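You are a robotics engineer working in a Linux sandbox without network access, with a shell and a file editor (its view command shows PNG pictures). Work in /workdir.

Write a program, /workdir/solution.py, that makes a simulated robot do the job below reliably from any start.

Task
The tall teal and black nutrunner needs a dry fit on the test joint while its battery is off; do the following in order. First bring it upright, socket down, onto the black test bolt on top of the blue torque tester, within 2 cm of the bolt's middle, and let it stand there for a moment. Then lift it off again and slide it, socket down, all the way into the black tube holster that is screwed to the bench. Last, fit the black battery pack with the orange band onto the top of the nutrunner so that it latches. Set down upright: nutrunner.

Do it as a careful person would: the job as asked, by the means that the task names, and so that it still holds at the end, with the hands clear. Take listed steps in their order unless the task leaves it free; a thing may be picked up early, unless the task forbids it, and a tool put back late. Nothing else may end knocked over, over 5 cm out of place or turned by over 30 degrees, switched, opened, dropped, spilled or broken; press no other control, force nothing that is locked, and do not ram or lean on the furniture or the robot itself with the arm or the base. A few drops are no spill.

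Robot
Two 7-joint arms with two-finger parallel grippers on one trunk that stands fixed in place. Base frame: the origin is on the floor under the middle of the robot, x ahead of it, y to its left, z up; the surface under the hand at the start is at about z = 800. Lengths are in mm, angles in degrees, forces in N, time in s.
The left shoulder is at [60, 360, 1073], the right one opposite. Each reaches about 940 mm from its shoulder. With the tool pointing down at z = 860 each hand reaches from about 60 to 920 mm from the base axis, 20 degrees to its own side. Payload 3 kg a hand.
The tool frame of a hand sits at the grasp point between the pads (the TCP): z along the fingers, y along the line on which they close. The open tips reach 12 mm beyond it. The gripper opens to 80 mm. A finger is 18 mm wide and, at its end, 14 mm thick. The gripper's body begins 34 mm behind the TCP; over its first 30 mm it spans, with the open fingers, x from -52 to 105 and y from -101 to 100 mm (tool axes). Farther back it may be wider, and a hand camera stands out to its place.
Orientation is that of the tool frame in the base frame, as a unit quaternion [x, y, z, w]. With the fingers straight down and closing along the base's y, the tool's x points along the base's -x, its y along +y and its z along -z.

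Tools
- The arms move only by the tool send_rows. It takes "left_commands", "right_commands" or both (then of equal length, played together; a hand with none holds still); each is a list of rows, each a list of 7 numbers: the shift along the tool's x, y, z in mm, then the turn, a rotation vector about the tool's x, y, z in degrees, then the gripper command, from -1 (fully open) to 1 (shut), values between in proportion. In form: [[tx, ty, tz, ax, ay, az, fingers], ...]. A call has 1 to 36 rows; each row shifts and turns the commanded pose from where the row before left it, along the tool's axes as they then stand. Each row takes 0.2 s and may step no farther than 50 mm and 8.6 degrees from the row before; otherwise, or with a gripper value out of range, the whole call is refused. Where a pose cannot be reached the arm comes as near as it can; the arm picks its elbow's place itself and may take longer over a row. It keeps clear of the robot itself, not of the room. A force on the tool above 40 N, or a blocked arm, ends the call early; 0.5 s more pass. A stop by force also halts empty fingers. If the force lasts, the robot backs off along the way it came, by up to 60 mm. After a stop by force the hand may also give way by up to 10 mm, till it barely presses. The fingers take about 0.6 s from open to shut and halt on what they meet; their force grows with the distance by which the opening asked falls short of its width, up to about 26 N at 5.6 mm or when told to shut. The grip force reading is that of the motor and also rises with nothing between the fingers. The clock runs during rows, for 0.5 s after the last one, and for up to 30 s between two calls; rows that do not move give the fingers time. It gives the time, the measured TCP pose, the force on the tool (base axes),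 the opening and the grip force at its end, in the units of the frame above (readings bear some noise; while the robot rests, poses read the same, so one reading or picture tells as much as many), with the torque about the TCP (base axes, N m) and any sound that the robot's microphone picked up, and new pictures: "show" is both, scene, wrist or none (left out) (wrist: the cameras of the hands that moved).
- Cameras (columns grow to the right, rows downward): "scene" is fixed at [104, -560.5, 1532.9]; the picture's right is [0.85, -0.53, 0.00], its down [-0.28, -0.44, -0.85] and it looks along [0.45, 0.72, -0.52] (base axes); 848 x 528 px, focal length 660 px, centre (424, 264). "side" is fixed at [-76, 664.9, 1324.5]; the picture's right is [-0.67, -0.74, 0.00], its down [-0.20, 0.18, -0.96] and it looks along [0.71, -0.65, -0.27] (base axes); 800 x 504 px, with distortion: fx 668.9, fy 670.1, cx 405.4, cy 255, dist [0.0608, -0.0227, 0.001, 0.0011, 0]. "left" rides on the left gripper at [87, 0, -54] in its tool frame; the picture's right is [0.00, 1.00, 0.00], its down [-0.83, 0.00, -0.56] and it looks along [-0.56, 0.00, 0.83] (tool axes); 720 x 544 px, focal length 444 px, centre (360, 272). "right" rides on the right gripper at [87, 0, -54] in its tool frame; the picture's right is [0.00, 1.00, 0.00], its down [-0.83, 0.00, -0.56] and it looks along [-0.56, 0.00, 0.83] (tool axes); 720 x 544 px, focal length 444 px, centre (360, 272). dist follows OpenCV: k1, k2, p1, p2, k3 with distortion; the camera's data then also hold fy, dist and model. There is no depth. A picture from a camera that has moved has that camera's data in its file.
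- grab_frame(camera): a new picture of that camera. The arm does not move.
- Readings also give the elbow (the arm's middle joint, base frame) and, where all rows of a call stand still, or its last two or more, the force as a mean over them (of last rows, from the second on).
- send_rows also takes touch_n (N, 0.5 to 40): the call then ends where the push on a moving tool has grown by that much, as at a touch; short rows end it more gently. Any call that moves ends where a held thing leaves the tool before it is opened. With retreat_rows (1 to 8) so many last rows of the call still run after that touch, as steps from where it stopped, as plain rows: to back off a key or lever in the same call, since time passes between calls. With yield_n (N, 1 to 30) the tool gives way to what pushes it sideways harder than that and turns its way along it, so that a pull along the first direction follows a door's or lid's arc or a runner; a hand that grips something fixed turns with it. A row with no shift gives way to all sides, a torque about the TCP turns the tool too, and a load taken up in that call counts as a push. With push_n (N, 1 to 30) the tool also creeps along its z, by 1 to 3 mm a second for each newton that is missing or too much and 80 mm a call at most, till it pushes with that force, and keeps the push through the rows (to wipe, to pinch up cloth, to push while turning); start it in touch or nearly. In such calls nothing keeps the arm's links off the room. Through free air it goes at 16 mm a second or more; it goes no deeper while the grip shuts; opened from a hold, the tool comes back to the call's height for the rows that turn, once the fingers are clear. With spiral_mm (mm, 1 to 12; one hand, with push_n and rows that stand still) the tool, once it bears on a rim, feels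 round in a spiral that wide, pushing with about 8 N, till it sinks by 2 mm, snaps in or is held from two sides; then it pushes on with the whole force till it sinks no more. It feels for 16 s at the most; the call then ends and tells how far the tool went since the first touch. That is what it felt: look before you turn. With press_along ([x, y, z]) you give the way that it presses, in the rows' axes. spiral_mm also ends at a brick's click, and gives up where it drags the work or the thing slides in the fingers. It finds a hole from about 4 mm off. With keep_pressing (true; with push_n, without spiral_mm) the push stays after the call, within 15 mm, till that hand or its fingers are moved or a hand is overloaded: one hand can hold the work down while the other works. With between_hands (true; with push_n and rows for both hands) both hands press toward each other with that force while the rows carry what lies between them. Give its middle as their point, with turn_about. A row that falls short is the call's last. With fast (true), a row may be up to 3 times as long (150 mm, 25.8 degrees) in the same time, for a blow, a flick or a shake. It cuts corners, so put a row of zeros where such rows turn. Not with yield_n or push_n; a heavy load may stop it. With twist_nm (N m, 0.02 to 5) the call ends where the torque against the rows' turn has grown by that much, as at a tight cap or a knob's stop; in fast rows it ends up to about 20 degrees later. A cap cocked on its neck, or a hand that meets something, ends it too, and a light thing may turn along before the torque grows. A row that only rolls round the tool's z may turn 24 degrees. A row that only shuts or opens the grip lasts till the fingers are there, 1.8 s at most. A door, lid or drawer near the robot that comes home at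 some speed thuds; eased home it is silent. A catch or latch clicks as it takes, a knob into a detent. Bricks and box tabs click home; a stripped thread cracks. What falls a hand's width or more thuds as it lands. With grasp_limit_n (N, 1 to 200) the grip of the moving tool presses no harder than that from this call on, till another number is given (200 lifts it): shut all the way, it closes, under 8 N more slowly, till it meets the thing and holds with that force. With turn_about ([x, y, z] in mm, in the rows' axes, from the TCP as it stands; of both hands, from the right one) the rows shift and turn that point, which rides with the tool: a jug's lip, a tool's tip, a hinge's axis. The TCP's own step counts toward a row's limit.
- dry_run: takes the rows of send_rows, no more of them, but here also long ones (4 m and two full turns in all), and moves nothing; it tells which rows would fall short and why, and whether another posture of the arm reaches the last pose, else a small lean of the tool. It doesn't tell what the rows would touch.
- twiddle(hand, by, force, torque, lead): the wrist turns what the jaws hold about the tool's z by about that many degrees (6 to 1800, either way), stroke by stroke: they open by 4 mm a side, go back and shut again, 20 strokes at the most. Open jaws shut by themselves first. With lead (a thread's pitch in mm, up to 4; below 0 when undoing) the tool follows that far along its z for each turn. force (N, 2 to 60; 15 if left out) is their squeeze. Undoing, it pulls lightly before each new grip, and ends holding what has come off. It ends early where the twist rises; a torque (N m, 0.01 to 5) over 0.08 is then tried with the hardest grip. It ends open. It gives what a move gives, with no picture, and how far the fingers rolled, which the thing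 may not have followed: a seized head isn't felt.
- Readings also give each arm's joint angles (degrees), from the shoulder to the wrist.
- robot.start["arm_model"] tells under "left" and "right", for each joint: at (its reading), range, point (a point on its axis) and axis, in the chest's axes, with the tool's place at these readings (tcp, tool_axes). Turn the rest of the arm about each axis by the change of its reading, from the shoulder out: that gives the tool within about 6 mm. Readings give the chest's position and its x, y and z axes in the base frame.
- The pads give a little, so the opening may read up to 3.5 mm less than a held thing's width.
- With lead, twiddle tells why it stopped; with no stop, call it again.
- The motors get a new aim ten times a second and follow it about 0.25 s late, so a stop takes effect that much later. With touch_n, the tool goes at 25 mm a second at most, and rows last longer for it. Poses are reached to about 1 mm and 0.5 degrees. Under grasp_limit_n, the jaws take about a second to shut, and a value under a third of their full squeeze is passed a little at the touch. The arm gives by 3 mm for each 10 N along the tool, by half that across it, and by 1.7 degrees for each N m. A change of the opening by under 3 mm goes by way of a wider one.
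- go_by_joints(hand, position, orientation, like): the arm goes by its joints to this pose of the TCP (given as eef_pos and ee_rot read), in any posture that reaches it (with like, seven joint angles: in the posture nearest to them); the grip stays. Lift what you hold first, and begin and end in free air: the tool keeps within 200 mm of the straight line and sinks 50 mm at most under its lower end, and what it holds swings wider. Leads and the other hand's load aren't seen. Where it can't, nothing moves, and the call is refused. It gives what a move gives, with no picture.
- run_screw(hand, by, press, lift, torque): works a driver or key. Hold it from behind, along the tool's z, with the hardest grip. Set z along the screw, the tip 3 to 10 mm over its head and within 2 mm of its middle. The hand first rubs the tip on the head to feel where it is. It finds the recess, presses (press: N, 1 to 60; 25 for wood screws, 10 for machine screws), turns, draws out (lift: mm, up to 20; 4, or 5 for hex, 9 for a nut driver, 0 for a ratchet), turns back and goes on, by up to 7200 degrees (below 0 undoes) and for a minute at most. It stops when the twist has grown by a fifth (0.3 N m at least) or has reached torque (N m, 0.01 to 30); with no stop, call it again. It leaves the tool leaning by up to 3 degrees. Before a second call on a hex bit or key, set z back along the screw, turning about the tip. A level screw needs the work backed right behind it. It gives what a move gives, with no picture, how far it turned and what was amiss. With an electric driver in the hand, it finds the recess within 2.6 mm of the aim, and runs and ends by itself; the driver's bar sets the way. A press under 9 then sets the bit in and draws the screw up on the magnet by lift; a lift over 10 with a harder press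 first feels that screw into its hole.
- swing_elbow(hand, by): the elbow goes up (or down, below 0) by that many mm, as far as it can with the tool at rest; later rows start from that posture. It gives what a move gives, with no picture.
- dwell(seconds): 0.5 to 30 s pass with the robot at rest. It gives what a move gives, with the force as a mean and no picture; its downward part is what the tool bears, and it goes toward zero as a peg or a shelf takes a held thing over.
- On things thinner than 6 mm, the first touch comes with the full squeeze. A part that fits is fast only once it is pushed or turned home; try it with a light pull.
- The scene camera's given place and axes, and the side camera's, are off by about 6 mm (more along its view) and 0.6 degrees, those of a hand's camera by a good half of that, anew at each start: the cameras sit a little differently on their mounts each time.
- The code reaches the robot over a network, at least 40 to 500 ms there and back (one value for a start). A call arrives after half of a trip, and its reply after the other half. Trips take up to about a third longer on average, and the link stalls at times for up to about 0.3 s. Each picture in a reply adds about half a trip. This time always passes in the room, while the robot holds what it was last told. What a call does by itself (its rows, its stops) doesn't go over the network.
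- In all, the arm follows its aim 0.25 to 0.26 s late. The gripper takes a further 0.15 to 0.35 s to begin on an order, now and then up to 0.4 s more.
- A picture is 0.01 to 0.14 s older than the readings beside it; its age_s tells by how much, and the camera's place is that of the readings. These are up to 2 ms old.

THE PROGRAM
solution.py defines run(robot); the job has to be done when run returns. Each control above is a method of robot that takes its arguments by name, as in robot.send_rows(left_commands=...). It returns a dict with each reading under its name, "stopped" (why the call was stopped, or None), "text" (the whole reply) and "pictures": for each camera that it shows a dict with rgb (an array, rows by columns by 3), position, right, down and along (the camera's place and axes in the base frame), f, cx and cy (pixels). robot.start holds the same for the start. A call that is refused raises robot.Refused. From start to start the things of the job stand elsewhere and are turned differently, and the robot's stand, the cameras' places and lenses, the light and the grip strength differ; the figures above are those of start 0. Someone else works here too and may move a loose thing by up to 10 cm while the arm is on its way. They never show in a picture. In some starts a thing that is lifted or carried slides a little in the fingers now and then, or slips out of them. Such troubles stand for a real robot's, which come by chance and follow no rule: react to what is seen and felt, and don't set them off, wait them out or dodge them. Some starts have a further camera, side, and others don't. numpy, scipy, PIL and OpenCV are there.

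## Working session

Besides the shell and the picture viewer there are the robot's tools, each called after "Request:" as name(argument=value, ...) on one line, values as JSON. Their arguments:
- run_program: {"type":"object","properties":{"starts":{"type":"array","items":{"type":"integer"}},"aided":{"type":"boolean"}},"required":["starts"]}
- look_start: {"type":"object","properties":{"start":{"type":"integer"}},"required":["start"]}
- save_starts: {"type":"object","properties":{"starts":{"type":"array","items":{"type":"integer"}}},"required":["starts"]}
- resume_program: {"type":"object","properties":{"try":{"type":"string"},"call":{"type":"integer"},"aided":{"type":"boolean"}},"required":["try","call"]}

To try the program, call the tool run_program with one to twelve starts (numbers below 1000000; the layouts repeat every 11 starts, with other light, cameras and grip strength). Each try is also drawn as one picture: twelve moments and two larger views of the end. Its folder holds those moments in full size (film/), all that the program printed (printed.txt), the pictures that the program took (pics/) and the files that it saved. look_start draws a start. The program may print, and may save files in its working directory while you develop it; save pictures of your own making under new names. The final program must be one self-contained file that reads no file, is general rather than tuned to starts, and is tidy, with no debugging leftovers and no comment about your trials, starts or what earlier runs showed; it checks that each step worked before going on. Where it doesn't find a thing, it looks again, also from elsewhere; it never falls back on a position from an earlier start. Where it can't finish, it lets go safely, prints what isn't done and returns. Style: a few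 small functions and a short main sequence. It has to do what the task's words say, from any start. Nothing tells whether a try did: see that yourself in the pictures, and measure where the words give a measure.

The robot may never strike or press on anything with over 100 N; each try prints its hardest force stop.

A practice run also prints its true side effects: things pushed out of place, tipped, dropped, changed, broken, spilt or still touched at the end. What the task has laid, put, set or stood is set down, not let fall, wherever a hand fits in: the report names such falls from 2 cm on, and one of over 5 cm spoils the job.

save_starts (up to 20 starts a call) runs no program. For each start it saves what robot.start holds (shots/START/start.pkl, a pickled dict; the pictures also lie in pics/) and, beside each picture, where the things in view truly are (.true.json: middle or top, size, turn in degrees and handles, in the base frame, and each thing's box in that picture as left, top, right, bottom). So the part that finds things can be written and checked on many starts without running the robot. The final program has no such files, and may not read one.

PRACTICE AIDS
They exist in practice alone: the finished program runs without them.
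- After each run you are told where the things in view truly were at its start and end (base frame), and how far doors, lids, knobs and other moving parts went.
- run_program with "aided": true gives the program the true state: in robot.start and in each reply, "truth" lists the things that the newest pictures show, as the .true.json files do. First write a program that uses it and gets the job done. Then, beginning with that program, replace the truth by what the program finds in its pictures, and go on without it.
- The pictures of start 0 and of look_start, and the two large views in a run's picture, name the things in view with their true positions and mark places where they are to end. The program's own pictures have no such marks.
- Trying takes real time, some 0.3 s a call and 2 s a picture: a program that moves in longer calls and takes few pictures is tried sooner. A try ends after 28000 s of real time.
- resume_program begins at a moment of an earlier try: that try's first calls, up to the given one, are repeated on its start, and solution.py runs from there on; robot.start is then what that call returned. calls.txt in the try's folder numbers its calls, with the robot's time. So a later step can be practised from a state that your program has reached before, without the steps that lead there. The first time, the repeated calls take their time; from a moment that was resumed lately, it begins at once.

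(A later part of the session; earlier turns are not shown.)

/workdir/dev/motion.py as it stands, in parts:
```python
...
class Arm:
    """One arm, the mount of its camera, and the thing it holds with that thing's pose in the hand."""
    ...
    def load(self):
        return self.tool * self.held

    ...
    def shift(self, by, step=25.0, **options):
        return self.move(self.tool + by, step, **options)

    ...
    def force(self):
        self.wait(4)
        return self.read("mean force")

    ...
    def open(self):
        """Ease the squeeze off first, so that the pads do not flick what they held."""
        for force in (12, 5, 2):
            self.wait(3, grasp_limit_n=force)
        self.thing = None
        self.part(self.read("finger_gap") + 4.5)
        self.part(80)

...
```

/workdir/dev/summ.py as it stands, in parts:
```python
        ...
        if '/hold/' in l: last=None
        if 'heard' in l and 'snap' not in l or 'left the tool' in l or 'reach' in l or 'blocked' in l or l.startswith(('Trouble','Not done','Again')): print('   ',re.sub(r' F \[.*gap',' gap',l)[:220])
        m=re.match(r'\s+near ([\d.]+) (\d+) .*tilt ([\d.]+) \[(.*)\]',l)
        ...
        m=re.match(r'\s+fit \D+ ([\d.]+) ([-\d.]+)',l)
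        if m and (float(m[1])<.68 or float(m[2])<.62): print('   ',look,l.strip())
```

```bash
cd /workdir; cat dev/vision.py; cat dev/vt.py; cat dev/bench.py; cat dev/state.py; cat dev/x5.py
```

```text
"""Dry-fit the nutrunner on the test bolt, holster it and latch its battery on.

The left arm does the job. Things are found by fitting outline models to the
pictures of its hand camera. Lengths are in mm, angles in degrees, forces in N.
"""
from collections import namedtuple
from contextlib import suppress
from itertools import product

import cv2
import numpy as np
from scipy.spatial.transform import Rotation

X, Y, Z = np.eye(3)
CAMERA_AT = (87, 0, -54)            # a hand's camera, in its tool frame
SHOULDER = (60, 360)                # of the left arm
BENCH = 800
TRAVEL = 1170                       # a height of the hand that clears the standing nutrunner
ON_BOLT, IN_HOLSTER = 54.7, 15.5    # heights of the seated nutrunner's foot over the bench
FREE_SPOT = (-20, -185, 0)          # bare bench, in the tester's frame
PARKING = (430, -480, 1130)         # of the right hand
# Place, yaw and lean of the hand: to look over the bench, and to look at the fixtures from round their middle.
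LOOKOUTS = [((420, 140, 1390), 0, -20), ((450, -80, 1300), -30, -20),
            ((640, 120, 1280), -180, -20), ((450, 330, 1300), 0, -20)]
SIDES = [((-110, 20, 365), -15, -15), ((-10, 105, 360), -90, -10), ((-95, -135, 355), 55, 0)]
# Offsets, ever farther out, at which to try a fit.
PROBES = [0.5 * k ** 0.5 * np.array([np.cos(2.4 * k), np.sin(2.4 * k)]) for k in (0, *range(20))]
# Slacks: how far a fitted pose may be expected to shift along and turn about each axis.
LEVEL = np.array([20, 20, 3, 0.01, 0.01, 20])
LOOSE = np.array([20, 20, 20, 10, 10, 10])
IN_HAND = np.array([5, 5, 5, 5, 5, 2])
MOUNT = np.array([3, 3, 3, 0.35, 0.35, 0.35])


# ---------------------------------------------------------------- geometry

def turn(axes, *angles):
    return Rotation.from_euler(axes, np.squeeze(angles), degrees=True).as_matrix()


def spin(vector):
    return Rotation.from_rotvec(vector, degrees=True).as_matrix()


def wrap(angle, middle=0.0, span=360.0):
    return (angle - middle + span / 2) % span - span / 2 + middle


def bearing(vector):
    return np.degrees(np.arctan2(vector[1], vector[0]))


class Pose:
    """A place p and axes R; call it to carry points out of its frame."""

    def __init__(self, p=(0, 0, 0), R=np.eye(3)):
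        self.p, self.R = np.array(p, float), R

    def __call__(self, points):
        return np.asarray(points) @ self.R.T + self.p

    def __mul__(self, other):
        return Pose(self(other.p), self.R @ other.R)

    def __add__(self, shift):
        return Pose(self.p + shift, self.R)

    def at_height(self, z):
        return self + (z - self.p[2]) * Z

    def inverse(self):
        return Pose(-self.p @ self.R, self.R.T)

    @property
    def yaw(self):
        return bearing(self.R[:, 1]) - 90

    @property
    def tilt(self):
        return np.degrees(np.arccos(np.clip(self.R[2, 2], -1, 1)))


def upright(p, yaw):
    return Pose(p, turn("Z", yaw))


def pointing_down(p, yaw, lean=0.0):
    """A pose of the hand; its fingers lean toward the yaw, and its camera is on the other side."""
    return Pose(p, turn("ZY", yaw, 180 - lean))


def heading(p):
    return bearing(np.asarray(p)[:2] - SHOULDER)


# ---------------------------------------------------------------- shapes

def lathe(*profile, at=(0, 0)):
    """Points of a round part, from (radius, height) pairs."""
    a = np.linspace(0, 2 * np.pi, 40, endpoint=False)
    return np.vstack([np.c_[at[0] + r * np.cos(a), at[1] + r * np.sin(a), 0 * a + z] for r, z in profile])


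def block(x, y, z, rounding=0.0):
    """Points of a box with rounded edges, from its three spans."""
    ball = np.array([d for d in product((-1, -0.4, 0, 0.4, 1), repeat=3) if max(map(abs, d)) == 1])
    ball = rounding * ball / np.linalg.norm(ball, axis=1, keepdims=True)
    middle, half = np.mean([x, y, z], axis=1), np.ptp([x, y, z], axis=1) / 2 - rounding
    corners = [middle + half * s + ball[(ball * s >= 0).all(axis=1)] for s in product((-1, 1), repeat=3)]
    return np.unique(np.vstack(corners), axis=0)


def standing(*heights):
    return [upright((BENCH + height) * Z, yaw) for height in heights for yaw in range(0, 360, 20)]


def lying(middle, height, tilt, roll=0, step=20):
    """Postures all round of a tilted thing whose middle is at a height over the bench."""
    return [Pose((BENCH + height) * Z, turn("ZYZ", yaw, tilt, roll)) * Pose(-middle * Z) for yaw in range(0, 360, step)]


# A thing is a set of convex parts round the middle of its foot; a part hides those of its own and of
# lower layers. Colours are relative to the bench top. It is looked for in its postures, give or take its slack.
Part = namedtuple("Part", "layer colour points")
Thing = namedtuple("Thing", "name anchor postures slack parts grasps", defaults=[()])
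BLACK, SLATE, DARK, GREY, PALE = [(level,) * 3 for level in (0.17, 0.28, 0.45, 0.66, 1)]
TEAL, ORANGE, BLUE = (0.27, 0.38, 0.39), (0.75, 0.35, 0.19), (0.39, 0.53, 0.71)

# The contact plate and the trigger are on the +y side, the direction switch on the +x side.
NUTRUNNER = Thing("nutrunner", (0, 0, 240), standing(0, IN_HOLSTER, ON_BOLT), LEVEL, [
    Part(0, BLACK, lathe((11.7, 0), (11.7, 33))),
    Part(0, BLACK, lathe((13.2, 33), (13.2, 92))),
    Part(1, GREY, lathe((14.2, 92), (21.8, 104.2), (22.9, 139.3))),
    Part(2, BLACK, lathe((20.2, 146.3), (22, 190), (19.4, 244))),
    Part(2, ORANGE, block((-7.7, 7.7), (20, 32.2), (178.3, 222), 4)),
    Part(3, TEAL, block((-24.8, 24.8), (-30.9, 30.6), (244.5, 280), 7.1)),
    Part(3, TEAL, block((-16.6, 16.6), (31, 34.2), (271.7, 289.5))),
    Part(3, ORANGE, block((25, 33.8), (-13, 1), (255, 268.4), 2))],
    [pointing_down((0, 1, 260), yaw, 6) for yaw in (0, 180)])
# A fallen nutrunner may lie on any side, so its head is taken to be round.
FALLEN = Thing("nutrunner", (0, 0, 160), lying(160, 25, 86, step=8) + lying(160, 55, 74, step=8), LOOSE, [
    Part(0, SLATE, lathe((11.9, 0), (11.9, 35))),
    Part(0, SLATE, lathe((13.3, 33), (13.3, 92))),
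    Part(1, BLUE, lathe((13.4, 58), (13.4, 70))),
    Part(1, PALE, lathe((13.3, 89), (20.3, 102), (22, 108), (22.7, 138), (19.8, 146))),
    Part(2, SLATE, lathe((19.9, 145), (20.6, 198), (19.5, 238))),
    Part(2, SLATE, lathe((18.5, 233), (24, 246))),
    Part(2, TEAL, lathe((21, 244), (26, 250), (26, 275), (21, 280)))],
    [pointing_down((-2, 0, 166), yaw, -90) for yaw in (180, 158, 202)])
# The battery's contacts are on its +y end.
CASE = block((-24.9, 24.9), (-30.9, 30.9), (0, 52), 6)
BATTERY = Thing("battery", (0, 0, 40), standing(0), LEVEL, [
    Part(0, BLACK, CASE.clip(max=(50, 50, 38.5))),
    Part(1, ORANGE, block((-25.4, 25.4), (-31.4, 31.4), (36.5, 42.5), 2.4)),
    Part(2, BLACK, CASE.clip(min=(-50, -50, 41.7)))],
    [pointing_down(28 * Z, yaw, lean) for yaw, lean in [(90, 0), (270, 0), *product(range(0, 360, 90), [15])]])
TIPPED = BATTERY._replace(postures=lying(26, 25, 90) + lying(26, 31, 90, 90) + lying(26, 26, 180),
                          grasps=[pointing_down(28 * Z, *way) for way in ((180, -70), (90, -70), (90, -160))])
# The tester's frame lies under its test bolt.
TESTER = Thing("torque tester", (0, -20, 40), standing(0), LEVEL, [
    Part(0, BLUE, block((-54.8, 54.8), (-79.9, 39.8), (0, 40), 4.3)),
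    Part(1, PALE, block((-35, 35), (-68.1, -42.1), (40, 40.5))),
    Part(1, DARK, lathe((19.6, 40), (19.6, 51.2), (18.6, 52.2)))])
HOLSTER = Thing("holster", (0, 0, 20), standing(0), LEVEL, [
    Part(0, DARK, block((-49.8, 49.8), (-49.8, 49.8), (0, 7.5))),
    *[Part(1, PALE, lathe((6.2, 7.5), (6.2, 8.5), (4.5, 11), at=at)) for at in product((-38, 38), repeat=2)],
    Part(2, BLACK, lathe((21.4, 7.5), (21.4, 93.7)))])


# ---------------------------------------------------------------- vision

def features(rgb):
    """Darkness and two hues of colours that are relative to the bench top."""
    r, g, b = np.moveaxis(np.asarray(rgb, np.float32), -1, 0)
    light = (r + g + b) / 3
    return np.stack([np.maximum(0.85 - light, 0), *[1.2 * (c - g) / (light + 0.15) for c in (r, b)]], -1)


def fill(image, pixels, value):
    cv2.fillConvexPoly(image, cv2.convexHull(np.round(8 * pixels).astype(np.int32)), value, shift=3)


class View:
    """A picture of the hand camera, with the camera's corrected pose."""

    def __init__(self, picture, mount, tool, gap):
        axes = np.c_[picture["right"], picture["down"], picture["along"]]
        self.camera = Pose(tool(CAMERA_AT), Rotation.from_matrix(axes).as_matrix()) * mount
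        self.f, self.centre = picture["f"], np.array([picture["cx"], picture["cy"]]) - 0.5
        self.rgb = picture["rgb"].astype(np.float32)
        light = self.rgb.mean(axis=2)
        low, high = np.percentile(light, [65, 90])
        self.rgb /= np.median(self.rgb[(light >= low) & (light <= high)], axis=0) + 1
        self.soft, self.small = cv2.GaussianBlur(self.rgb, (0, 0), 0.8), {}
        self.clear = np.ones(light.shape, np.uint8)
        for side in (-1, 1):
            finger = np.vstack([block((-11, 11), (-3, 17), (0, 15)), block((-13, 13), (0, 32), (-34, -25))])
            fill(self.clear, self.project(tool((finger + Y * gap / 2) * (1, side, 1))), 0)

    def project(self, points):
        local = self.camera.inverse()(points)
        return self.centre + self.f * local[..., :2] / np.maximum(local[..., 2:], 10)

    def onto(self, pixel, z):
        """The point at height z that a pixel shows."""
        ray = self.camera.R @ np.r_[(pixel - self.centre) / self.f, 1]
        return self.camera.p + ray * (z - self.camera.p[2]) / min(ray[2], -0.05)

    def shrunk(self, zoom):
        """The picture's features at a smaller size, and as a fourth channel where it is clear."""
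        if zoom not in self.small:
            full = np.dstack([features(self.rgb) * self.clear[..., None], self.clear])
            self.small[zoom] = cv2.resize(full, None, fx=zoom, fy=zoom, interpolation=cv2.INTER_AREA)
        return self.small[zoom]

    def hide(self, thing, pose):
        for part in thing.parts:
            fill(self.clear, self.project(pose(part.points * (1.15, 1.15, 1))), 0)


def sample(image, pixels):
    return cv2.remap(image, pixels.astype(np.float32), None, cv2.INTER_LINEAR)


def outline(view, thing, pose):
    """Points on the visible outlines of a thing's parts, and their normals in the picture."""
    rims = []
    for part in thing.parts:
        points = pose(part.points)
        pixels = view.project(points)
        ring = cv2.convexHull(pixels.astype(np.float32), returnPoints=False)[:, 0]
        ring = np.r_[ring, ring[0]]
        sides = np.diff(pixels[ring], axis=0)
        lengths = np.linalg.norm(sides, axis=1) + 1e-9
        normals = sides[:, ::-1] * (1, -1) / lengths[:, None]
        rims.append((part, points[ring], lengths, normals, (normals * pixels[ring[:-1]]).sum(axis=1)))
    found = []
    for part, corners, lengths, normals, _ in rims:
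        marks = np.r_[0, np.cumsum(lengths)]
        steps = np.linspace(0, marks[-1], int(np.clip(marks[-1] / 3, 8, 160)), endpoint=False)
        points = np.stack([np.interp(steps, marks, c) for c in corners.T], axis=1)
        pixels = view.project(points)
        seen = sample(view.clear, pixels[None])[0] > 0
        for other, _, _, walls, offsets in rims:
            if other is not part and other.layer >= part.layer:
                seen &= (pixels @ walls.T - offsets).max(axis=1) > 1
        found.append(np.c_[points, normals[np.searchsorted(marks, steps, "right") - 1]][seen])
    return np.hsplit(np.vstack(found), [3])


def edges(view, points, normals, reach):
    """For outline points, the distance in pixels to an edge within about reach mm, and how clear it is."""
    width = np.clip(reach * view.f / np.linalg.norm(points - view.camera.p, axis=1), 2, 30)[:, None]
    steps = np.arange(-2 * np.ceil(width.max()), 2 * np.ceil(width.max()) + 0.1, 0.5)
    pixels = view.project(points)[:, None] + steps[:, None] * normals[:, None]
    along = normals[:, None, ::-1] * (1, -1)
    colours = sum(sample(view.soft, pixels + k * along) for k in (-1.5, 0, 1.5)) / 3
    slope = np.linalg.norm(np.gradient(colours, 0.5, axis=1), axis=2)
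    contrast = slope / (colours.mean(axis=2) + 0.15) * cv2.erode(sample(view.clear, pixels), np.ones((1, 7)))
    peak = (slope > np.roll(slope, 1, axis=1)) & (slope >= np.roll(slope, -1, axis=1))
    merit = peak * np.minimum(contrast, 0.6) * np.exp(-(steps / width) ** 2)
    row, best = np.arange(len(points)), merit[:, 1:-1].argmax(axis=1) + 1
    before, at, after = (slope[row, best + k] for k in (-1, 0, 1))
    fine = np.clip(0.25 * (after - before) / np.maximum(2 * at - before - after, 1e-6), -0.25, 0.25)
    return steps[best] + fine, np.clip(contrast[row, best] / 0.15 - 0.25, 0, 1), width[:, 0]


def edge_terms(view, thing, pose, reach):
    """Edge distances, their weights and scales, and their slopes by the thing's and the camera's pose."""
    points, normals = outline(view, thing, pose)
    if not len(points):
        return np.zeros((0, 15))
    local = view.camera.inverse()(points)
    slope = np.c_[normals, -(normals * local[:, :2]).sum(axis=1) / local[:, 2]] * view.f / local[:, 2:]
    outer = slope @ view.camera.R.T
    return np.c_[np.transpose(edges(view, points, normals, reach)),
                 outer, np.radians(np.cross(points - pose(thing.anchor), outer)),
                 -slope, -np.radians(np.cross(local, slope))]


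def fit(views, things, poses, slack, mount_slack=np.zeros(6), reaches=(6, 4, 2.5, 1.5, 1, 0.7)):
    """Fit the things' outlines to the views. Slack is how far each may shift and turn.

    Returns their poses and the correction of the camera's mount, which the views take on.
    """
    poses, mount = list(poses), Pose()
    slack = np.r_[np.tile(slack, len(things)), mount_slack]
    moved = np.zeros(len(slack))
    for reach in reaches:
        rows = []
        for view, (k, thing) in product(views, enumerate(things)):
            terms = edge_terms(view, thing, poses[k], reach)
            rows.append(np.c_[terms[:, :3], np.kron(np.eye(len(things))[k], terms[:, 3:9]), terms[:, 9:]])
        rows = np.vstack(rows)
        (miss, clear, width), slopes, step = rows[:, :3].T, rows[:, 3:] * slack, 0 * moved
        for scale in (1, 0.6, 0.4, 0.3):
            weighted = slopes.T * clear / (1 + ((miss - slopes @ step) / (scale * width)) ** 2) / width ** 2
            step = np.linalg.solve(weighted @ slopes + np.eye(len(slack)), weighted @ miss - moved)
        moved += step
        *changes, camera = [Pose(d[:3], spin(d[3:])) for d in (step * slack).reshape(-1, 6)]
        for k, change in enumerate(changes):
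            pivot = poses[k](things[k].anchor)
            poses[k] = change * (poses[k] + -pivot) + pivot
        mount = mount * camera
        for view in views:
            view.camera = view.camera * camera
    return poses, mount


def support(view, thing, pose):
    """The share of a thing's visible outline that lies on edges of the picture."""
    miss, clear, width = edge_terms(view, thing, pose, 1)[:, :3].T
    return (np.sqrt(clear) * (abs(miss) < 0.5 * width)).sum() / max(len(miss), 45)


def match(view, thing, pose, radius):
    """Slide a drawing of the thing over the picture, up to radius pixels; the likeness and the best pose."""
    anchor = pose(thing.anchor)
    zoom = 1 / np.clip(np.round(3.5 * view.f / np.linalg.norm(anchor - view.camera.p)), 2, 8)
    shapes = [(view.project(pose(part.points)) + 0.5) * zoom - 0.5 for part in thing.parts]
    corner = np.floor(np.vstack(shapes).min(axis=0)).clip(-60, 400) - 5
    size = (np.vstack(shapes).max(axis=0) - corner + 6).clip(12, 300).astype(int)
    drawing, inside = np.zeros((*size[::-1], 3), np.float32), np.zeros(size[::-1], np.float32)
    for part, shape in zip(thing.parts, shapes):
        fill(drawing, shape - corner, features(part.colour).tolist())
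        fill(inside, shape - corner, 1)
    margin = int(radius * zoom)
    patch = cv2.warpAffine(view.shrunk(zoom), np.c_[np.eye(2), margin - corner], tuple(size + 2 * margin))
    weight = cv2.dilate(inside, np.ones((7, 7))) * (1 if radius else patch[..., 3])
    drawing[..., 0] -= (weight * drawing[..., 0]).sum() / (weight.sum() + 1)
    drawing *= weight[..., None]
    common, square, light = (cv2.matchTemplate(a, b, cv2.TM_CCORR) for a, b in (
        (patch[..., :3], drawing), ((patch[..., :3] ** 2).sum(axis=2), weight), (patch[..., 0], weight)))
    likeness = 2 * common / (square - light ** 2 / (weight.sum() + 1) + (drawing ** 2).sum() + 1)
    _, best, _, place = cv2.minMaxLoc(likeness)
    pixel = view.project(anchor) + (np.array(place) - margin) / zoom
    return best, pose + (view.onto(pixel, anchor[2]) - anchor)


def best_fit(view, guesses):
    """The best fit from any of the guesses (thing, pose), as such a pair; None if none is convincing."""
    scored = []
    for thing, guess in guesses:
        (pose,), _ = fit([view], [thing], [guess], thing.slack)
        scored.append((support(view, thing, pose), match(view, thing, pose, 0)[0], (thing, pose)))
    share, likeness, found = max(scored, key=lambda s: s[0] + s[1], default=(0, 0, None))
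    DEBUG('fit', found[0].name, share, likeness, found[1])
    return found if share > 0.6 and likeness > 0.42 else None


def refind(view, thing, pose):
    """Look for a thing close to where it should be."""
    return best_fit(view, [(thing, pose), (thing, match(view, thing, pose, 30)[1])])


def search(view, *things):
    """Look all over a picture for one of the things."""
    guesses = []
    for thing in things:
        matches = []
        for pixel in product(range(60, 720, 120), range(54, 544, 109)):
            if 200 < view.onto(pixel, BENCH)[0] < 1000:
                anchors = [posture(thing.anchor) for posture in thing.postures]
                poses = [posture + (view.onto(pixel, a[2]) - a) for posture, a in zip(thing.postures, anchors)]
                matches += sorted((match(view, thing, pose, 63) for pose in poses), key=lambda m: -m[0])[:4]
        matches.sort(key=lambda m: -m[0])
        guesses += [(thing, match(view, thing, pose, 15)[1]) for _, pose in matches[:16]]
    return best_fit(view, guesses)
import sys,pickle,glob,time,json,builtins
sys.path.insert(0,'/workdir/dev')
import numpy as np
np.set_printoptions(precision=2,suppress=True,linewidth=180)
def fmt(a):
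    if hasattr(a,'tilt'): return f'{a.p} yaw {wrap(a.yaw):.1f} tilt {a.tilt:.1f}'
    if isinstance(a,(float,np.floating)): return f'{a:.2f}'
    return str(a)
LOG=[]
def DEBUG(*a):
    LOG.append(a)
    if builtins.VERB: print('  ',*map(fmt,a))
builtins.DEBUG=DEBUG; builtins.VERB=True
exec(open('/workdir/dev/vision.py').read()+open('/workdir/dev/motion.py').read())
def shot(run,k): return load(glob.glob(f'/workdir/runs/{run}*/shot_{k:03d}.pkl')[0])
def load(f,mount=None):
    p=pickle.load(open(f,'rb'))
    if p['rgb'].ndim==1: p['rgb']=cv2.imdecode(p['rgb'],1)
    tool=Pose(p['tcp'],Rotation.from_quat(p['quat']).as_matrix())
    mount=mount or Pose(*p.get('mount',()))
    v=View(p,mount,tool,float(p.get('gap',80))); v.raw=p['rgb']; v.tool=tool; v.T={t['name']:t for t in p.get('truth') or []}; v.file=f; v.where=p.get('where'); v.held=Pose(*p['held']) if p.get('held') else None
    return v
def true_pose(T,thing):
    if thing is NUTRUNNER: t=T['cordless nutrunner']; return upright(np.array(t['centre'])-140*Z,t['yaw'])
    if thing is BATTERY: t=T['battery pack']; return upright(np.array(t['centre'])-26*Z,t['yaw'])
    if thing is TESTER: t=T['torque tester']; return upright(np.array(t['centre'])+[20,0,-26],t['yaw'])
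    t=T['tool holster']; return upright(np.array(t['top'])-12*Z,t['yaw'])
def draw(v,items,z=3,crop=True,size=(600,600)):
    im=cv2.resize((255*(v.raw[:,:,::-1]/255.)**.65).astype(np.uint8),None,fx=z,fy=z,interpolation=cv2.INTER_CUBIC); A=[]
    for th,po in items:
        P,n=outline(v,th,po)
        if not len(P): continue
        m,c,w=edges(v,P,n,1); q=(v.project(P)+.5)*z-.5; A.append(q)
        for a,mm,cc,ww in zip(q,m,c,w): cv2.circle(im,tuple(np.round(a).astype(int)),2,(0,255,0) if abs(mm)<.5*ww and cc>.2 else (0,0,255),-1)
    if crop and A:
        A=np.vstack(A); c=(A.min(0)+A.max(0))/2; h=np.ptp(A,axis=0).max()+40
        s=size[0]/h; return cv2.warpAffine(im,np.array([[s,0,size[0]/2-s*c[0]],[0,s,size[1]/2-s*c[1]]]),size,flags=cv2.INTER_AREA)
    return cv2.resize(im,size,interpolation=cv2.INTER_AREA)
def sheet(ims,n=3,f='a'):
    while len(ims)%n: ims.append(ims[0]*0)
    cv2.imwrite(f'/workdir/pics/{f}.png',np.vstack([np.hstack(ims[i:i+n]) for i in range(0,len(ims),n)]))
def mv(m): return np.r_[m.p,Rotation.from_matrix(m.R).as_rotvec(degrees=True)]
exec(open('/workdir/dev/vt.py').read())
import multiprocessing as mp
builtins.VERB=False; cv2.setNumThreads(1)
def job(f):
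    v=load(f); T={}
    for g in sorted(glob.glob(f[:f.rindex('/')]+'/shot*'))[:5]: T={**{t['name']:t for t in pickle.load(open(g,'rb'))['truth'] or []},**T}
    T.update(v.T); out=f.split('/')[-2]+' '+f[-6:-4]
    for key,th,nm,c in (('N',NUTRUNNER,'cordless nutrunner',140),('F',FALLEN,'cordless nutrunner',140),('B',BATTERY,'battery pack',26),('P',TIPPED,'battery pack',26),('T',TESTER,'torque tester',0),('H',HOLSTER,'tool holster',0)):
        if key not in sys.argv[1] or nm not in T: continue
        t=time.time(); search(v,th); _,_,s,l,po=LOG[-1]; tp=true_pose(T,NUTRUNNER if key=='F' else BATTERY if key=='P' else th)
        e=np.linalg.norm(po(c*Z)-tp(c*Z)); px=v.project(tp(th.anchor) if key!='F' else tp(c*Z)); vis=sample(v.clear,px[None,None])[0,0]
        if key in'NF' and (T[nm]['tilt']>30)!=(key=='F'): vis=0; e=999
        ey=abs(wrap(po.yaw-tp.yaw)) if key=='N' else 0
        out+=f" |{key} {s:.2f} {l:.2f} "+((f'ok{e:3.0f}' if ey<15 else f'YAW{ey:.0f}') if e<30 else 'MISS ' if vis else '  -  ')+f' {time.time()-t:.0f}s'
    return out
F=[f for r in sys.argv[2:] for f in sorted(glob.glob(f'/workdir/runs/{r}/shot*.pkl')) if (lambda p:p['tcp'][2]>1240 and p['where']!='look_round')(pickle.load(open(f,'rb')))]
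with mp.Pool(2) as P:
    for o in P.imap(job,F): print(o)
# prints python source with the mount and held pose of a saved shot
import sys,pickle,numpy as np
p=pickle.load(open(f'/workdir/runs/{sys.argv[1]}/shot_{int(sys.argv[2]):03d}.pkl','rb'))
f=lambda q:f'Pose({q[0].tolist()}, np.array({q[1].tolist()}))' if q else 'None'
print('\nMOUNT0 =',f(p['mount'])); print('HELD0 =',f(p['held']))

def dry(a, *poses):
    P = [a.tool]
    for g in poses:
        q = path(P[-1], g, 40); P += q[3:-1:3] + [q[-1]]
    steps = [x.inverse() * y for x, y in zip(P, P[1:])]
    rows = [[*map(float, np.r_[s.p, Rotation.from_matrix(s.R).as_rotvec(degrees=True)]), -1.0] for s in steps]
    try: return len(rows), a.robot.dry_run(left_commands=rows)["text"].replace('\n', ' ')[:330]
    except Exception as e: return repr(e)

def run(robot):
    a = Arm(robot, "left")
    a.move(pointing_down((480, 100, 1100), -30))
    for p in ((480, 0, 825), (400, 250, 825), (700, 100, 860)):
        for rel in (100, 115, 125, 134, -224, -215, -205, -190):
            print('DOWN', p, rel, dry(a, pointing_down(p, heading(p) + rel)))
    for p in ((450, 100, 960), (450, -50, 960), (500, 200, 960), (400, 50, 960)):
        for rel in (-110, -90, -70, -50, -30, 30, 60, 90):
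            for lean in (90, -90):
                yaw = heading(p) + rel + (180 if lean < 0 else 0)
                print('STAND', p, rel, lean, dry(a, pointing_down(p + 100 * Z, yaw), pointing_down(p + 100 * Z, yaw, lean), pointing_down(p, yaw, lean)))
```

```bash
cd /workdir; sed -i "s/or 'reach' in l or/or 'out of reach' in l or/; s/float(m\[2\])<.62/float(m[2])<.5/" dev/summ.py; python dev/summ.py 031 | cut -c1-230 | awk '/^==/{n=0} n++<14'; ls runs | tail -20
```

```text
== 031_start1 RETURNED t ['338.3']  probes 5.8 -0.2
    0 t 7.5 achieve/look_round/lookouts fit torque tester 0.68 0.45 [707.1 129.2 800.8] yaw -90.3 tilt 0.0
    4 t 41.2 achieve/dry_fit/take/pick_up/reach_for fit nutrunner 0.83 0.45 [606.  154.4 799.3] yaw -33.3 tilt 0.0
    12 t 145.3 achieve/holster/take/pick_up/reach_for fit nutrunner 0.81 0.49 [699.6 123.5 854.1] yaw -20.3 tilt 0.2
    13 t 151.5 achieve/holster/take/pick_up/reach_for fit nutrunner 0.82 0.47 [699.8 123.6 854. ] yaw -20.3 tilt 0.2
    t 163.3 achieve/holster/take/pick_up/shift/move [ 701.2  125.5 1139.5] yaw -20 el 1346 gap 0.0 16.8 STOP ['stopped in row 9 (left hand): the held thing left the tool; the commanded pose is now the measured one']
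    Trouble: the nutrunner slipped out of the fingers.
    14 t 172.8 achieve/holster/take/find/lookouts fit nutrunner 0.45 0.54 [631.8 831.5 811. ] yaw -90.3 tilt 88.3
    t 197.8 achieve/holster/take/find/lookouts/move [ 447.6  -62.3 1304.7] yaw -28 el 1277 gap 80.1 0.2  ['left hand out of reach, approached as far as the arm can: row 9 (row 9: the arm is stretched; short by 13.0 mm and 2.
    Trouble: the hand did not get where it was sent.
    15 t 205.9 achieve/holster/take/find/lookouts fit nutrunner 0.31 0.57 [875.2 339.4 810.8] yaw -155.9 tilt 73.9
    t 232.5 achieve/holster/take/find/lookouts/move [ 447.2  -64.8 1303.1] yaw -28 el 1273 gap 80.1 0.1  ['left hand out of reach, approached as far as the arm can: row 9 (row 9: the arm is stretched; short by 8.0 mm and 1.0
    Trouble: the hand did not get where it was sent.
    16 t 241.3 achieve/holster/take/find/lookouts fit nutrunner 0.42 0.54 [635.7 832.9 807.6] yaw -91.5 tilt 87.3
== 031_start3 RETURNED t ['330.1']  probes 
    t 58.6 achieve/dry_fit/take/pick_up/shift/move [ 486.4   30.7 1086.1] yaw -67 el 1395 gap 0.0 20.6 STOP ['stopped in row 9 (left hand): the held thing left the tool; the commanded pose is now the measured one']
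    Trouble: the nutrunner slipped out of the fingers.
    9 t 119.1 achieve/dry_fit/take/pick_up/reach_for fit nutrunner 0.67 0.62 [ 360.4 -113.9  821. ] yaw 25.0 tilt 88.7
    t 140.3 achieve/dry_fit/take/put_down/move/move [ 536.1   16.3 1169.7] yaw -49 el 1215 gap 39.7 29.4  ['left hand out of reach, approached as far as the arm can: row 21 (row 21: the arm is stretched; short by 4.0 mm and 
    Trouble: the hand did not get where it was sent.
    t 144.1 achieve/clear_hand/put_down/move [ 532.8   20.4 1167.9] yaw -46 el 1210 gap 39.7 29.6  ['left hand out of reach, approached as far as the arm can: row 3 (row 3: the arm is stretched; short by 2.0 mm and 4.0 degre
    13 t 204.1 achieve/dry_fit/take/pick_up/reach_for fit nutrunner 0.66 0.76 [613.4  53.2 819.7] yaw 147.6 tilt 88.4
    t 225.9 achieve/dry_fit/take/put_down/move [ 548.6  105.5 1170.5] yaw 60 el 1368 gap 0.3 24.0 STOP ['heard: thud, thud', 'stopped in row 24 (left hand): the held thing left the tool; the commanded pose is now the measure
    Trouble: the nutrunner slipped out of the fingers.
    14 t 235.6 achieve/dry_fit/take/find/lookouts fit nutrunner 0.51 0.60 [681.8 835.8 827.9] yaw -90.5 tilt 90.5
    t 261.0 achieve/dry_fit/take/find/lookouts/move [ 448.1  -57.5 1310.8] yaw -27 el 1280 gap 80.2 0.1  ['left hand out of reach, approached as far as the arm can: row 8 (row 8: the arm is stretched; short by 7.0 mm and 1.0
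    Trouble: the hand did not get where it was sent.
    15 t 268.3 achieve/dry_fit/take/find/lookouts fit nutrunner 0.54 0.61 [676.3 832.2 831.5] yaw -89.3 tilt 90.7
== 031_start6 RETURNED t ['353.5']  probes 5.8 -0.4
    t 172.7 achieve/holster/take/pick_up/shift/move [ 699.3   23.3 1139.3] yaw -27 el 1314 gap 0.0 16.5 STOP ['stopped in row 9 (left hand): the held thing left the tool; the commanded pose is now the measured one']
    Trouble: the nutrunner slipped out of the fingers.
    t 208.8 achieve/holster/take/pick_up/reach_for/move [ 637.9  104.3 1262.2] yaw -58 el 1269 gap 79.5 0.2  ['left hand out of reach, approached as far as the arm can: row 12 (row 12: the arm is stretched; short by 19.0 mm 
    Trouble: the hand did not get where it was sent.
    t 244.4 achieve/holster/take/pick_up/reach_for/move [ 641.9  101.8 1256.7] yaw -60 el 1250 gap 79.5 0.1  ['left hand out of reach, approached as far as the arm can: row 13 (row 13: the arm is stretched; short by 20.0 mm 
    Trouble: the hand did not get where it was sent.
    t 279.9 achieve/holster/take/pick_up/reach_for/move [ 642.1  102.7 1259.7] yaw -61 el 1245 gap 79.5 0.0  ['left hand out of reach, approached as far as the arm can: row 13 (row 13: the arm is stretched; short by 21.0 mm 
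    Trouble: the hand did not get where it was sent.
    t 315.9 achieve/holster/take/pick_up/reach_for/move [ 638.6  101.5 1260.9] yaw -58 el 1262 gap 79.5 0.0  ['left hand out of reach, approached as far as the arm can: row 12 (row 12: the arm is stretched; short by 19.0 mm 
    Trouble: the hand did not get where it was sent.
    t 349.3 achieve/holster/take/pick_up/reach_for/move [ 643.   103.7 1258.1] yaw -59 el 1252 gap 79.5 0.1  ['left hand out of reach, approached as far as the arm can: row 12 (row 12: the arm is stretched; short by 12.0 mm 
    Trouble: the hand did not get where it was sent.
    Not done: slide the nutrunner into the holster.
== 031_start10 RETURNED t ['91.5']  probes 
    0 t 7.3 achieve/look_round/lookouts fit torque tester 0.29 0.45 [658.1  73.  799.8] yaw 97.8 tilt 0.0
    t 21.9 achieve/look_round/lookouts/move [ 446.5  -62.3 1306.7] yaw -27 el 1285 gap 80.0 0.1  ['left hand out of reach, approached as far as the arm can: row 9 (row 9: the arm is stretched; short by 14.0 mm and 2.0 degree
    Trouble: the hand did not get where it was sent.
    1 t 29.4 achieve/look_round/lookouts fit torque tester 0.31 0.45 [678.6  84.2 800.3] yaw -1.1 tilt 0.0
    t 34.5 achieve/look_round/lookouts/move [ 446.2  -62.9 1307.6] yaw -28 el 1281 gap 80.0 0.0  ['left hand out of reach, approached as far as the arm can: row 9 (row 9: the arm is stretched; short by 15.0 mm and 2.0 degree
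    Trouble: the hand did not get where it was sent.
    2 t 42.2 achieve/look_round/lookouts fit torque tester 0.40 0.46 [663.2  70.5 800.6] yaw 89.6 tilt 0.0
    t 48.0 achieve/look_round/lookouts/move [ 448.7  -57.7 1309.6] yaw -27 el 1281 gap 80.0 0.0  ['left hand out of reach, approached as far as the arm can: row 8 (row 8: the arm is stretched; short by 4.0 mm and 0.0 degrees
    Trouble: the hand did not get where it was sent.
    3 t 56.3 achieve/look_round/lookouts fit torque tester 0.40 0.42 [653.7  70.4 799.9] yaw 88.7 tilt 0.0
    t 61.6 achieve/look_round/lookouts/move [ 447.1  -63.5 1304.9] yaw -27 el 1288 gap 80.0 0.1  ['left hand out of reach, approached as far as the arm can: row 9 (row 9: the arm is stretched; short by 12.0 mm and 2.0 degree
    Trouble: the hand did not get where it was sent.
    4 t 69.4 achieve/look_round/lookouts fit torque tester 0.43 0.46 [662.7  70.6 800.8] yaw 89.6 tilt 0.0
023_start5
023_start6
024_start0
025_start6
026_start6
027_start0
027_start1
027_start10
027_start3
027_start6
027_start7
027_start8
027_start9
028_start1
029_start6
030_start6
031_start1
031_start10
031_start3
031_start6
```

```bash
cd /workdir; python - <<'E'
import pickle,numpy as np
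s=pickle.load(open('shots/0/start.pkl','rb'))
print(s.keys()); 
import json
print(json.dumps(s['arm_model']['left'])[:1500])
E
grep -h "left the tool" runs/*/printed.txt | cut -c1-330
```

```text
dict_keys(['stopped', 'text', 'time_s', 'left_eef_pos', 'left_ee_rot', 'left_contact_force', 'left_moment', 'left_finger_gap', 'left_grasp_force', 'left_joint angles', 'left_elbow', 'right_eef_pos', 'right_ee_rot', 'right_contact_force', 'right_moment', 'right_finger_gap', 'right_grasp_force', 'right_joint angles', 'right_elbow', 'chest position', 'chest axes', 'pictures', 'arm_model'])
{"at": [4.5, -6.9, 0.83, 93.52, 0.1, 93.38, 5.32], "range": [[-164.0, 164.0], [-99.0, 99.0], [-164.0, 164.0], [6.0, 174.0], [-164.0, 164.0], [-33.0, 179.0], [-209.0, 119.0]], "point": [[60.0, 360.0, 0.0], [60.0, 360.0, 0.0], [22.2, 363.0, 313.7], [103.7, 355.4, 323.6], [480.5, 320.1, 428.6], [480.5, 320.1, 428.6], [568.1, 311.9, 321.6]], "axis": [[0.0, 0.0, -1.0], [0.0784, 0.9969, 0.0], [0.1197, -0.0094, -0.9928], [0.0928, 0.9957, 0.0017], [-0.9939, 0.0927, -0.059], [0.0929, 0.9957, 0.0], [0.0, -0.0001, 1.0]], "slides": [false, false, false, false, false, false, false], "tcp": [568.1, 311.9, 221.6], "tool_axes": [[-1.0, 0.0002, 0.0], [0.0002, 1.0, 0.0001], [0.0, 0.0001, -1.0]]}
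t 178.0 fit_battery/bring/carry/move/move [ 608.9  -23.8 1152.2] yaw -65 F [ 0.4  1.7 -0.4] M [-0.09, 0.03, 0.01] gap 0.0 23.6 STOP ['heard: thud', 'stopped in row 14 (left hand): the held thing left the tool; the commanded pose is now the measured one']
t 62.8 dry_fit/rise/shift/move [ 488.2   30.  1169.3] yaw -66 F [ 0.1 -0.2  1.1] M [-0.01, -0.03, -0.02] gap 0.0 20.6 STOP ['heard: click', 'stopped in row 9 (left hand): the held thing left the tool; the commanded pose is now the measured one']
t 241.4 fit_battery/carry/move [561.8 257.5 896.9] yaw -13 F [-0.4 -0.1 -0.4] M [0.03, -0.05, 0.0] gap 0.1 33.4 STOP ['stopped in row 23 (left hand): the held thing left the tool; the commanded pose is now the measured one']
t 163.3 achieve/holster/take/pick_up/shift/move [ 701.2  125.5 1139.5] yaw -20 el 1346 F [ 0.1 -0.1  0.4] M [-0.01, -0.01, 0.0] gap 0.0 16.8 STOP ['stopped in row 9 (left hand): the held thing left the tool; the commanded pose is now the measured one']
t 58.6 achieve/dry_fit/take/pick_up/shift/move [ 486.4   30.7 1086.1] yaw -67 el 1395 F [ 0.1  0.1 -0.2] M [0.01, 0.01, 0.01] gap 0.0 20.6 STOP ['stopped in row 9 (left hand): the held thing left the tool; the commanded pose is now the measured one']
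t 225.9 achieve/dry_fit/take/put_down/move [ 548.6  105.5 1170.5] yaw 60 el 1368 F [-0.6 -0.8  0.1] M [-0.02, -0.06, 0.03] gap 0.3 24.0 STOP ['heard: thud, thud', 'stopped in row 24 (left hand): the held thing left the tool; the commanded pose is now the measured one']
t 172.7 achieve/holster/take/pick_up/shift/move [ 699.3   23.3 1139.3] yaw -27 el 1314 F [-0.1 -0.3  0.1] M [-0.03, -0.02, -0.02] gap 0.0 16.5 STOP ['stopped in row 9 (left hand): the held thing left the tool; the commanded pose is now the measured one']
```

```bash
cd /workdir; grep -n "hold\|left the tool" runs/031_start6/printed.txt runs/031_start1/printed.txt runs/031_start3/printed.txt runs/027_start{0,7,8,9,6,3}/printed.txt| cut -c1-230; head -5 runs/031_start6/calls.txt; grep -n "17[0-3]\.\|16[5-9]\." runs/031_start6/calls.txt | cut -c1-200
```

```text
runs/031_start6/printed.txt:24:t 59.1 achieve/dry_fit/take/pick_up/reach_for/hold/wait [ 489.6  -27.1 1060.7] yaw -41 el 1385 F [0.6 0.2 0.1] M [-0.03, -0.02, 0.03] gap 62.0 20.6  
runs/031_start6/printed.txt:79:t 169.7 achieve/holster/take/pick_up/reach_for/hold/wait [ 699.8   22.8 1115.8] yaw -27 el 1313 F [0.1 0.1 0.1] M [0.0, 0.01, 0.0] gap 62.0 20.8  
runs/031_start6/printed.txt:80:t 172.7 achieve/holster/take/pick_up/shift/move [ 699.3   23.3 1139.3] yaw -27 el 1314 F [-0.1 -0.3  0.1] M [-0.03, -0.02, -0.02] gap 0.0 16.5 STOP ['stopped in row 9 (left hand): the held thing left
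runs/031_start1/printed.txt:24:t 57.8 achieve/dry_fit/take/pick_up/reach_for/hold/wait [ 605.7  155.  1059.7] yaw -33 el 1387 F [ 0.3 -0.   0.1] M [0.02, 0.01, -0.03] gap 62.0 20.8  
runs/031_start1/printed.txt:77:t 160.3 achieve/holster/take/pick_up/reach_for/hold/wait [ 700.6  125.3 1114.7] yaw -20 el 1344 F [ 0.2 -0.1  0.1] M [0.01, -0.01, 0.01] gap 62.0 21.2  
runs/031_start1/printed.txt:78:t 163.3 achieve/holster/take/pick_up/shift/move [ 701.2  125.5 1139.5] yaw -20 el 1346 F [ 0.1 -0.1  0.4] M [-0.01, -0.01, 0.0] gap 0.0 16.8 STOP ['stopped in row 9 (left hand): the held thing left t
runs/031_start3/printed.txt:24:t 55.9 achieve/dry_fit/take/pick_up/reach_for/hold/wait [ 487.2   30.6 1059.6] yaw -67 el 1394 F [0.1 0.2 0.2] M [-0.03, -0.03, -0.01] gap 61.7 30.0  
runs/031_start3/printed.txt:25:t 58.6 achieve/dry_fit/take/pick_up/shift/move [ 486.4   30.7 1086.1] yaw -67 el 1395 F [ 0.1  0.1 -0.2] M [0.01, 0.01, 0.01] gap 0.0 20.6 STOP ['stopped in row 9 (left hand): the held thing left the
runs/031_start3/printed.txt:46:t 128.6 achieve/dry_fit/take/pick_up/reach_for/hold/wait [510.1 -45.2 827. ] yaw -155 el 1303 F [-0.1  0.4  0.4] M [-0.11, -0.07, 0.13] gap 39.6 29.3  
runs/031_start3/printed.txt:74:t 213.9 achieve/dry_fit/take/pick_up/reach_for/hold/wait [472.3 142.2 825. ] yaw -32 el 1356 F [ 0.  -0.1  0.1] M [0.01, -0.03, -0.07] gap 39.6 29.8  
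runs/031_start3/printed.txt:77:t 225.9 achieve/dry_fit/take/put_down/move [ 548.6  105.5 1170.5] yaw 60 el 1368 F [-0.6 -0.8  0.1] M [-0.02, -0.06, 0.03] gap 0.3 24.0 STOP ['heard: thud, thud', 'stopped in row 24 (left hand): the 
runs/027_start0/printed.txt:36:t 89.8 dry_fit/take/hold/wait [ 418.5  139.7 1060.6] yaw -104 F [-0.3  0.3 -0. ] M [-0.01, -0.05, -0.04] gap 62.0 25.8  
runs/027_start0/printed.txt:88:t 190.8 holster/take/hold/wait [ 700.3   75.8 1117.5] yaw -24 F [-0.1  0.   0.3] M [0.02, -0.01, -0.01] gap 61.9 26.0  
runs/027_start0/printed.txt:130:t 265.3 fit_battery/take/hold/wait [ 479.9 -151.   829. ] yaw -0 F [-0.3  0.3  1.2] M [-0.05, -0.1, 0.09] gap 49.9 25.7  
runs/027_start7/printed.txt:26:t 61.7 dry_fit/take/hold/wait [ 444.   191.5 1059.4] yaw -100 F [-0.2  0.1  0.1] M [0.02, -0.04, -0.01] gap 62.0 37.8  
runs/027_start7/printed.txt:82:t 165.2 holster/take/hold/wait [ 700.9   76.3 1115. ] yaw -24 F [0. 0. 0.] M [-0.02, -0.02, -0.04] gap 62.2 38.1  
runs/027_start7/printed.txt:174:t 302.5 fit_battery/take/hold/wait [ 481.4 -149.2  828.3] yaw -0 F [-0.2  0.1  0.1] M [-0.02, 0.04, 0.02] gap 49.7 37.4  
runs/027_start8/printed.txt:29:t 65.3 dry_fit/take/hold/wait [ 449.5  -23.5 1059.1] yaw -61 F [ 0.1  0.1 -0. ] M [-0.02, -0.01, 0.01] gap 61.9 43.4  
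runs/027_start8/printed.txt:79:t 156.3 holster/take/hold/wait [ 699.3   74.9 1113.6] yaw -23 F [0.2 0.2 0. ] M [0.0, -0.01, -0.03] gap 62.1 43.5  
runs/027_start8/printed.txt:126:t 232.1 fit_battery/take/hold/wait [ 479.6 -149.8  827.6] yaw -0 F [-0.1  0.1  0. ] M [-0.02, -0.02, -0.03] gap 50.1 43.1  
runs/027_start8/printed.txt:131:t 241.4 fit_battery/carry/move [561.8 257.5 896.9] yaw -13 F [-0.4 -0.1 -0.4] M [0.03, -0.05, 0.0] gap 0.1 33.4 STOP ['stopped in row 23 (left hand): the held thing left the tool; the commanded pose
runs/027_start8/printed.txt:148:t 272.1 fit_battery/take/hold/wait [552.7 223.7 827.2] yaw -9 F [0.1 0.1 0.3] M [-0.01, 0.03, 0.02] gap 49.9 43.1  
runs/027_start9/printed.txt:26:t 57.4 dry_fit/take/hold/wait [ 542.1  343.5 1059.7] yaw 29 F [ 0.1 -0.1  0.1] M [0.03, -0.01, 0.03] gap 61.8 33.2  
runs/027_start9/printed.txt:88:t 163.3 holster/take/hold/wait [ 750.5  124.8 1114.9] yaw -19 F [0.1 0.1 0.1] M [0.0, 0.02, 0.01] gap 62.0 32.6  
runs/027_start9/printed.txt:129:t 227.8 fit_battery/take/hold/wait [529.4 -99.7 827.9] yaw -0 F [ 0.1 -0.2  0.1] M [0.0, 0.05, -0.02] gap 50.0 32.9  
runs/027_start6/printed.txt:26:t 61.7 dry_fit/take/hold/wait [ 489.7  -26.8 1060.2] yaw -40 F [0.1 0.2 0.1] M [0.0, -0.03, 0.0] gap 62.0 21.1  
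runs/027_start3/printed.txt:26:t 58.2 dry_fit/take/hold/wait [ 488.    29.9 1061.5] yaw -66 F [0.1 0.2 0.2] M [-0.04, -0.01, 0.01] gap 61.8 30.3  
runs/027_start3/printed.txt:28:t 62.8 dry_fit/rise/shift/move [ 488.2   30.  1169.3] yaw -66 F [ 0.1 -0.2  1.1] M [-0.01, -0.03, -0.02] gap 0.0 20.6 STOP ['heard: click', 'stopped in row 9 (left hand): the held thing left the tool
1 3.5 s send_rows
2 6.5 s send_rows
3 7.5 s send_rows
4 23.1 s send_rows
5 24.1 s send_rows
62:62 167.5 s send_rows
63:63 169.7 s send_rows
64:64 172.7 s send_rows
```

```bash
cd /workdir; cat > dev/x6.py <<'E'

def run(robot):
    a = Arm(robot, "left"); a.grip = 1
    for k in range(12):
        a.shift(-1.5 * Z, 1); a.force()
E
cat dev/vision.py dev/motion.py dev/x6.py dev/tail.py > solution.py
```

```text
(no output)
```

Request:
resume_program(try="031_start6", call=63, aided=true)

```text
start 6: the program ran to its end; ended at 209 s after 24 calls; force stops 0; side effects: nutrunner is still touched; picture: runs/032_start6/film.png
truly, at the start (base frame, mm): cordless nutrunner middle [490.0, -26.0, 940.0], turned 139.0 degrees; torque tester middle [680.0, 25.0, 826.0], turned -90.0 degrees; tool holster top [720.0, 170.0, 812.0], turned -90.0 degrees; direction switch middle [471.0, -2.0, 1062.0], slid to 0.0 (shut 0.0, open 12.0); nutrunner trigger middle [472.0, -47.0, 1000.0], slid to -0.0 (shut 0.0, open 6.0); pallet switch middle [675.0, 355.0, 882.0], turned to 0.0 degrees (shut 0.0, open 90.0); test bolt middle [700.0, 25.0, 856.0], turned to 0.0 degrees (shut 0.0, open 790.0)
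truly, at the end (base frame, mm): cordless nutrunner middle [700.0, 24.0, 995.0], turned 153.0 degrees; torque tester middle [680.0, 25.0, 826.0], turned -90.0 degrees; tool holster top [720.0, 170.0, 812.0], turned -90.0 degrees; direction switch middle [676.0, 43.0, 1117.0], slid to 0.2 (shut 0.0, open 12.0); nutrunner trigger middle [687.0, 0.0, 1055.0], slid to -0.0 (shut 0.0, open 6.0); test bolt middle [700.0, 25.0, 856.0], turned to 0.1 degrees (shut 0.0, open 790.0); scanner trigger middle [815.0, 2.0, 834.0], slid to -0.0 (shut 0.0, open 4.0); flange bolt middle [715.0, -95.0, 826.0], turned 48.0 degrees; flange bolt middle [680.0, -95.0, 826.0], turned -21.0 degrees; flange bolt middle [645.0, -95.0, 826.0], turned -90.0 degrees; barcode scanner middle [803.0, -6.0, 821.0], turned -90.0 degrees; flange bolt middle [715.0, -140.0, 826.0], turned 71.0 degrees; flange bolt middle [680.0, -140.0, 826.0], turned 2.0 degrees; flange bolt middle [645.0, -140.0, 826.0], turned -67.0 degrees; bolt tray middle [680.0, -140.0, 818.0], turned -90.0 degrees; flange bolt middle [680.0, -185.0, 826.0], turned 25.0 degrees
truly, parts that move: direction switch slides from 0 (shut) to 12 (open) mm: 0 at the start, 0 to 0.2 on the way, 0.2 at the end; nutrunner trigger slides from 0 (shut) to 6 (open) mm: -0 at the start, -0 to -0 on the way, -0 at the end; pallet switch turns from 0 (shut) to 90 (open) degrees: 0 at the start, 0 to 0 on the way, 0 at the end; test bolt turns from 0 (shut) to 790 (open) degrees: 0 at the start, 0 to 0.1 on the way, 0.1 at the end; left nest clamp turns from 0 (shut) to 100 (open) degrees: 0 at the start, 0 to 0 on the way, 0 at the end; emergency stop button slides from 0 (shut) to 8 (open) mm: 0 at the start, 0 to 0 on the way, 0 at the end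; scanner trigger slides from 0 (shut) to 4 (open) mm: -0 at the start, -0 to -0 on the way, -0 at the end; slide switch turns from 0 (shut) to 90 (open) degrees: 0 at the start, 0 to 0 on the way, 0 at the end
                                                                                                                                                                                                                                                                                                                                                                                                                                                                                                                                                                                                                                                                                                                                                                                                                                                                                                                                                                                                                                                                                                                                                                                                                                                                                                                                                                                                                                                                                                                                                                                                                                                                                                                                                                                                                                                                                                                                                                                                                                                                                                                                                                                                                                                                             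                                                                                                                                                                                                                                                                                                              RETURNED
```

```bash
cd /workdir; grep force runs/032*/printed.txt | cut -c1-160
```

```text
t 172.9 force/wait [ 699.1   23.1 1116. ] yaw -27 el 1311 F [0.1 0.1 3.4] M [0.01, 0.01, 0.01] gap 62.1 21.2  
t 176.1 force/wait [ 699.    23.2 1116. ] yaw -27 el 1315 F [0.2 0.1 5. ] M [0.0, -0.01, 0.04] gap 62.1 21.0  
t 179.3 force/wait [ 699.1   22.9 1115.9] yaw -27 el 1315 F [0.2 0.2 8.2] M [0.02, 0.06, 0.0] gap 62.1 21.2  
t 182.5 force/wait [ 699.    23.  1115.9] yaw -27 el 1314 F [0.1 0.5 9.9] M [0.01, 0.09, -0.02] gap 62.1 20.8  
t 185.9 force/wait [ 699.1   22.4 1115.9] yaw -27 el 1316 F [-0.   0.6 12.7] M [0.08, 0.06, 0.01] gap 62.1 21.2  
t 189.1 force/wait [ 699.1   22.6 1115.9] yaw -27 el 1314 F [ 0.2  0.9 14. ] M [0.1, 0.05, -0.02] gap 62.1 21.3  
t 192.3 force/wait [ 698.7   22.9 1115.7] yaw -27 el 1313 F [ 0.5  1.1 16.8] M [0.15, -0.04, -0.02] gap 61.7 20.5  
t 195.5 force/wait [ 699.1   23.2 1115.6] yaw -27 el 1313 F [ 0.2  1.1 18.5] M [0.18, 0.0, 0.01] gap 61.7 20.7  
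t 198.9 force/wait [ 699.3   23.4 1115.5] yaw -27 el 1318 F [ 0.5  1.1 21.1] M [0.22, -0.05, 0.01] gap 61.7 20.9  
t 202.0 force/wait [ 699.3   23.4 1115.5] yaw -27 el 1318 F [ 0.5  1.1 21. ] M [0.22, -0.05, -0.01] gap 61.7 20.8  
t 205.2 force/wait [ 699.2   23.5 1114.8] yaw -27 el 1318 F [ 1.1  1.1 22.8] M [0.2, -0.11, 0.01] gap 61.7 21.0  
t 208.5 force/wait [ 700.    23.7 1113.1] yaw -27 el 1317 F [ 0.6  0.8 22.1] M [0.2, -0.06, 0.01] gap 61.7 21.0  
```

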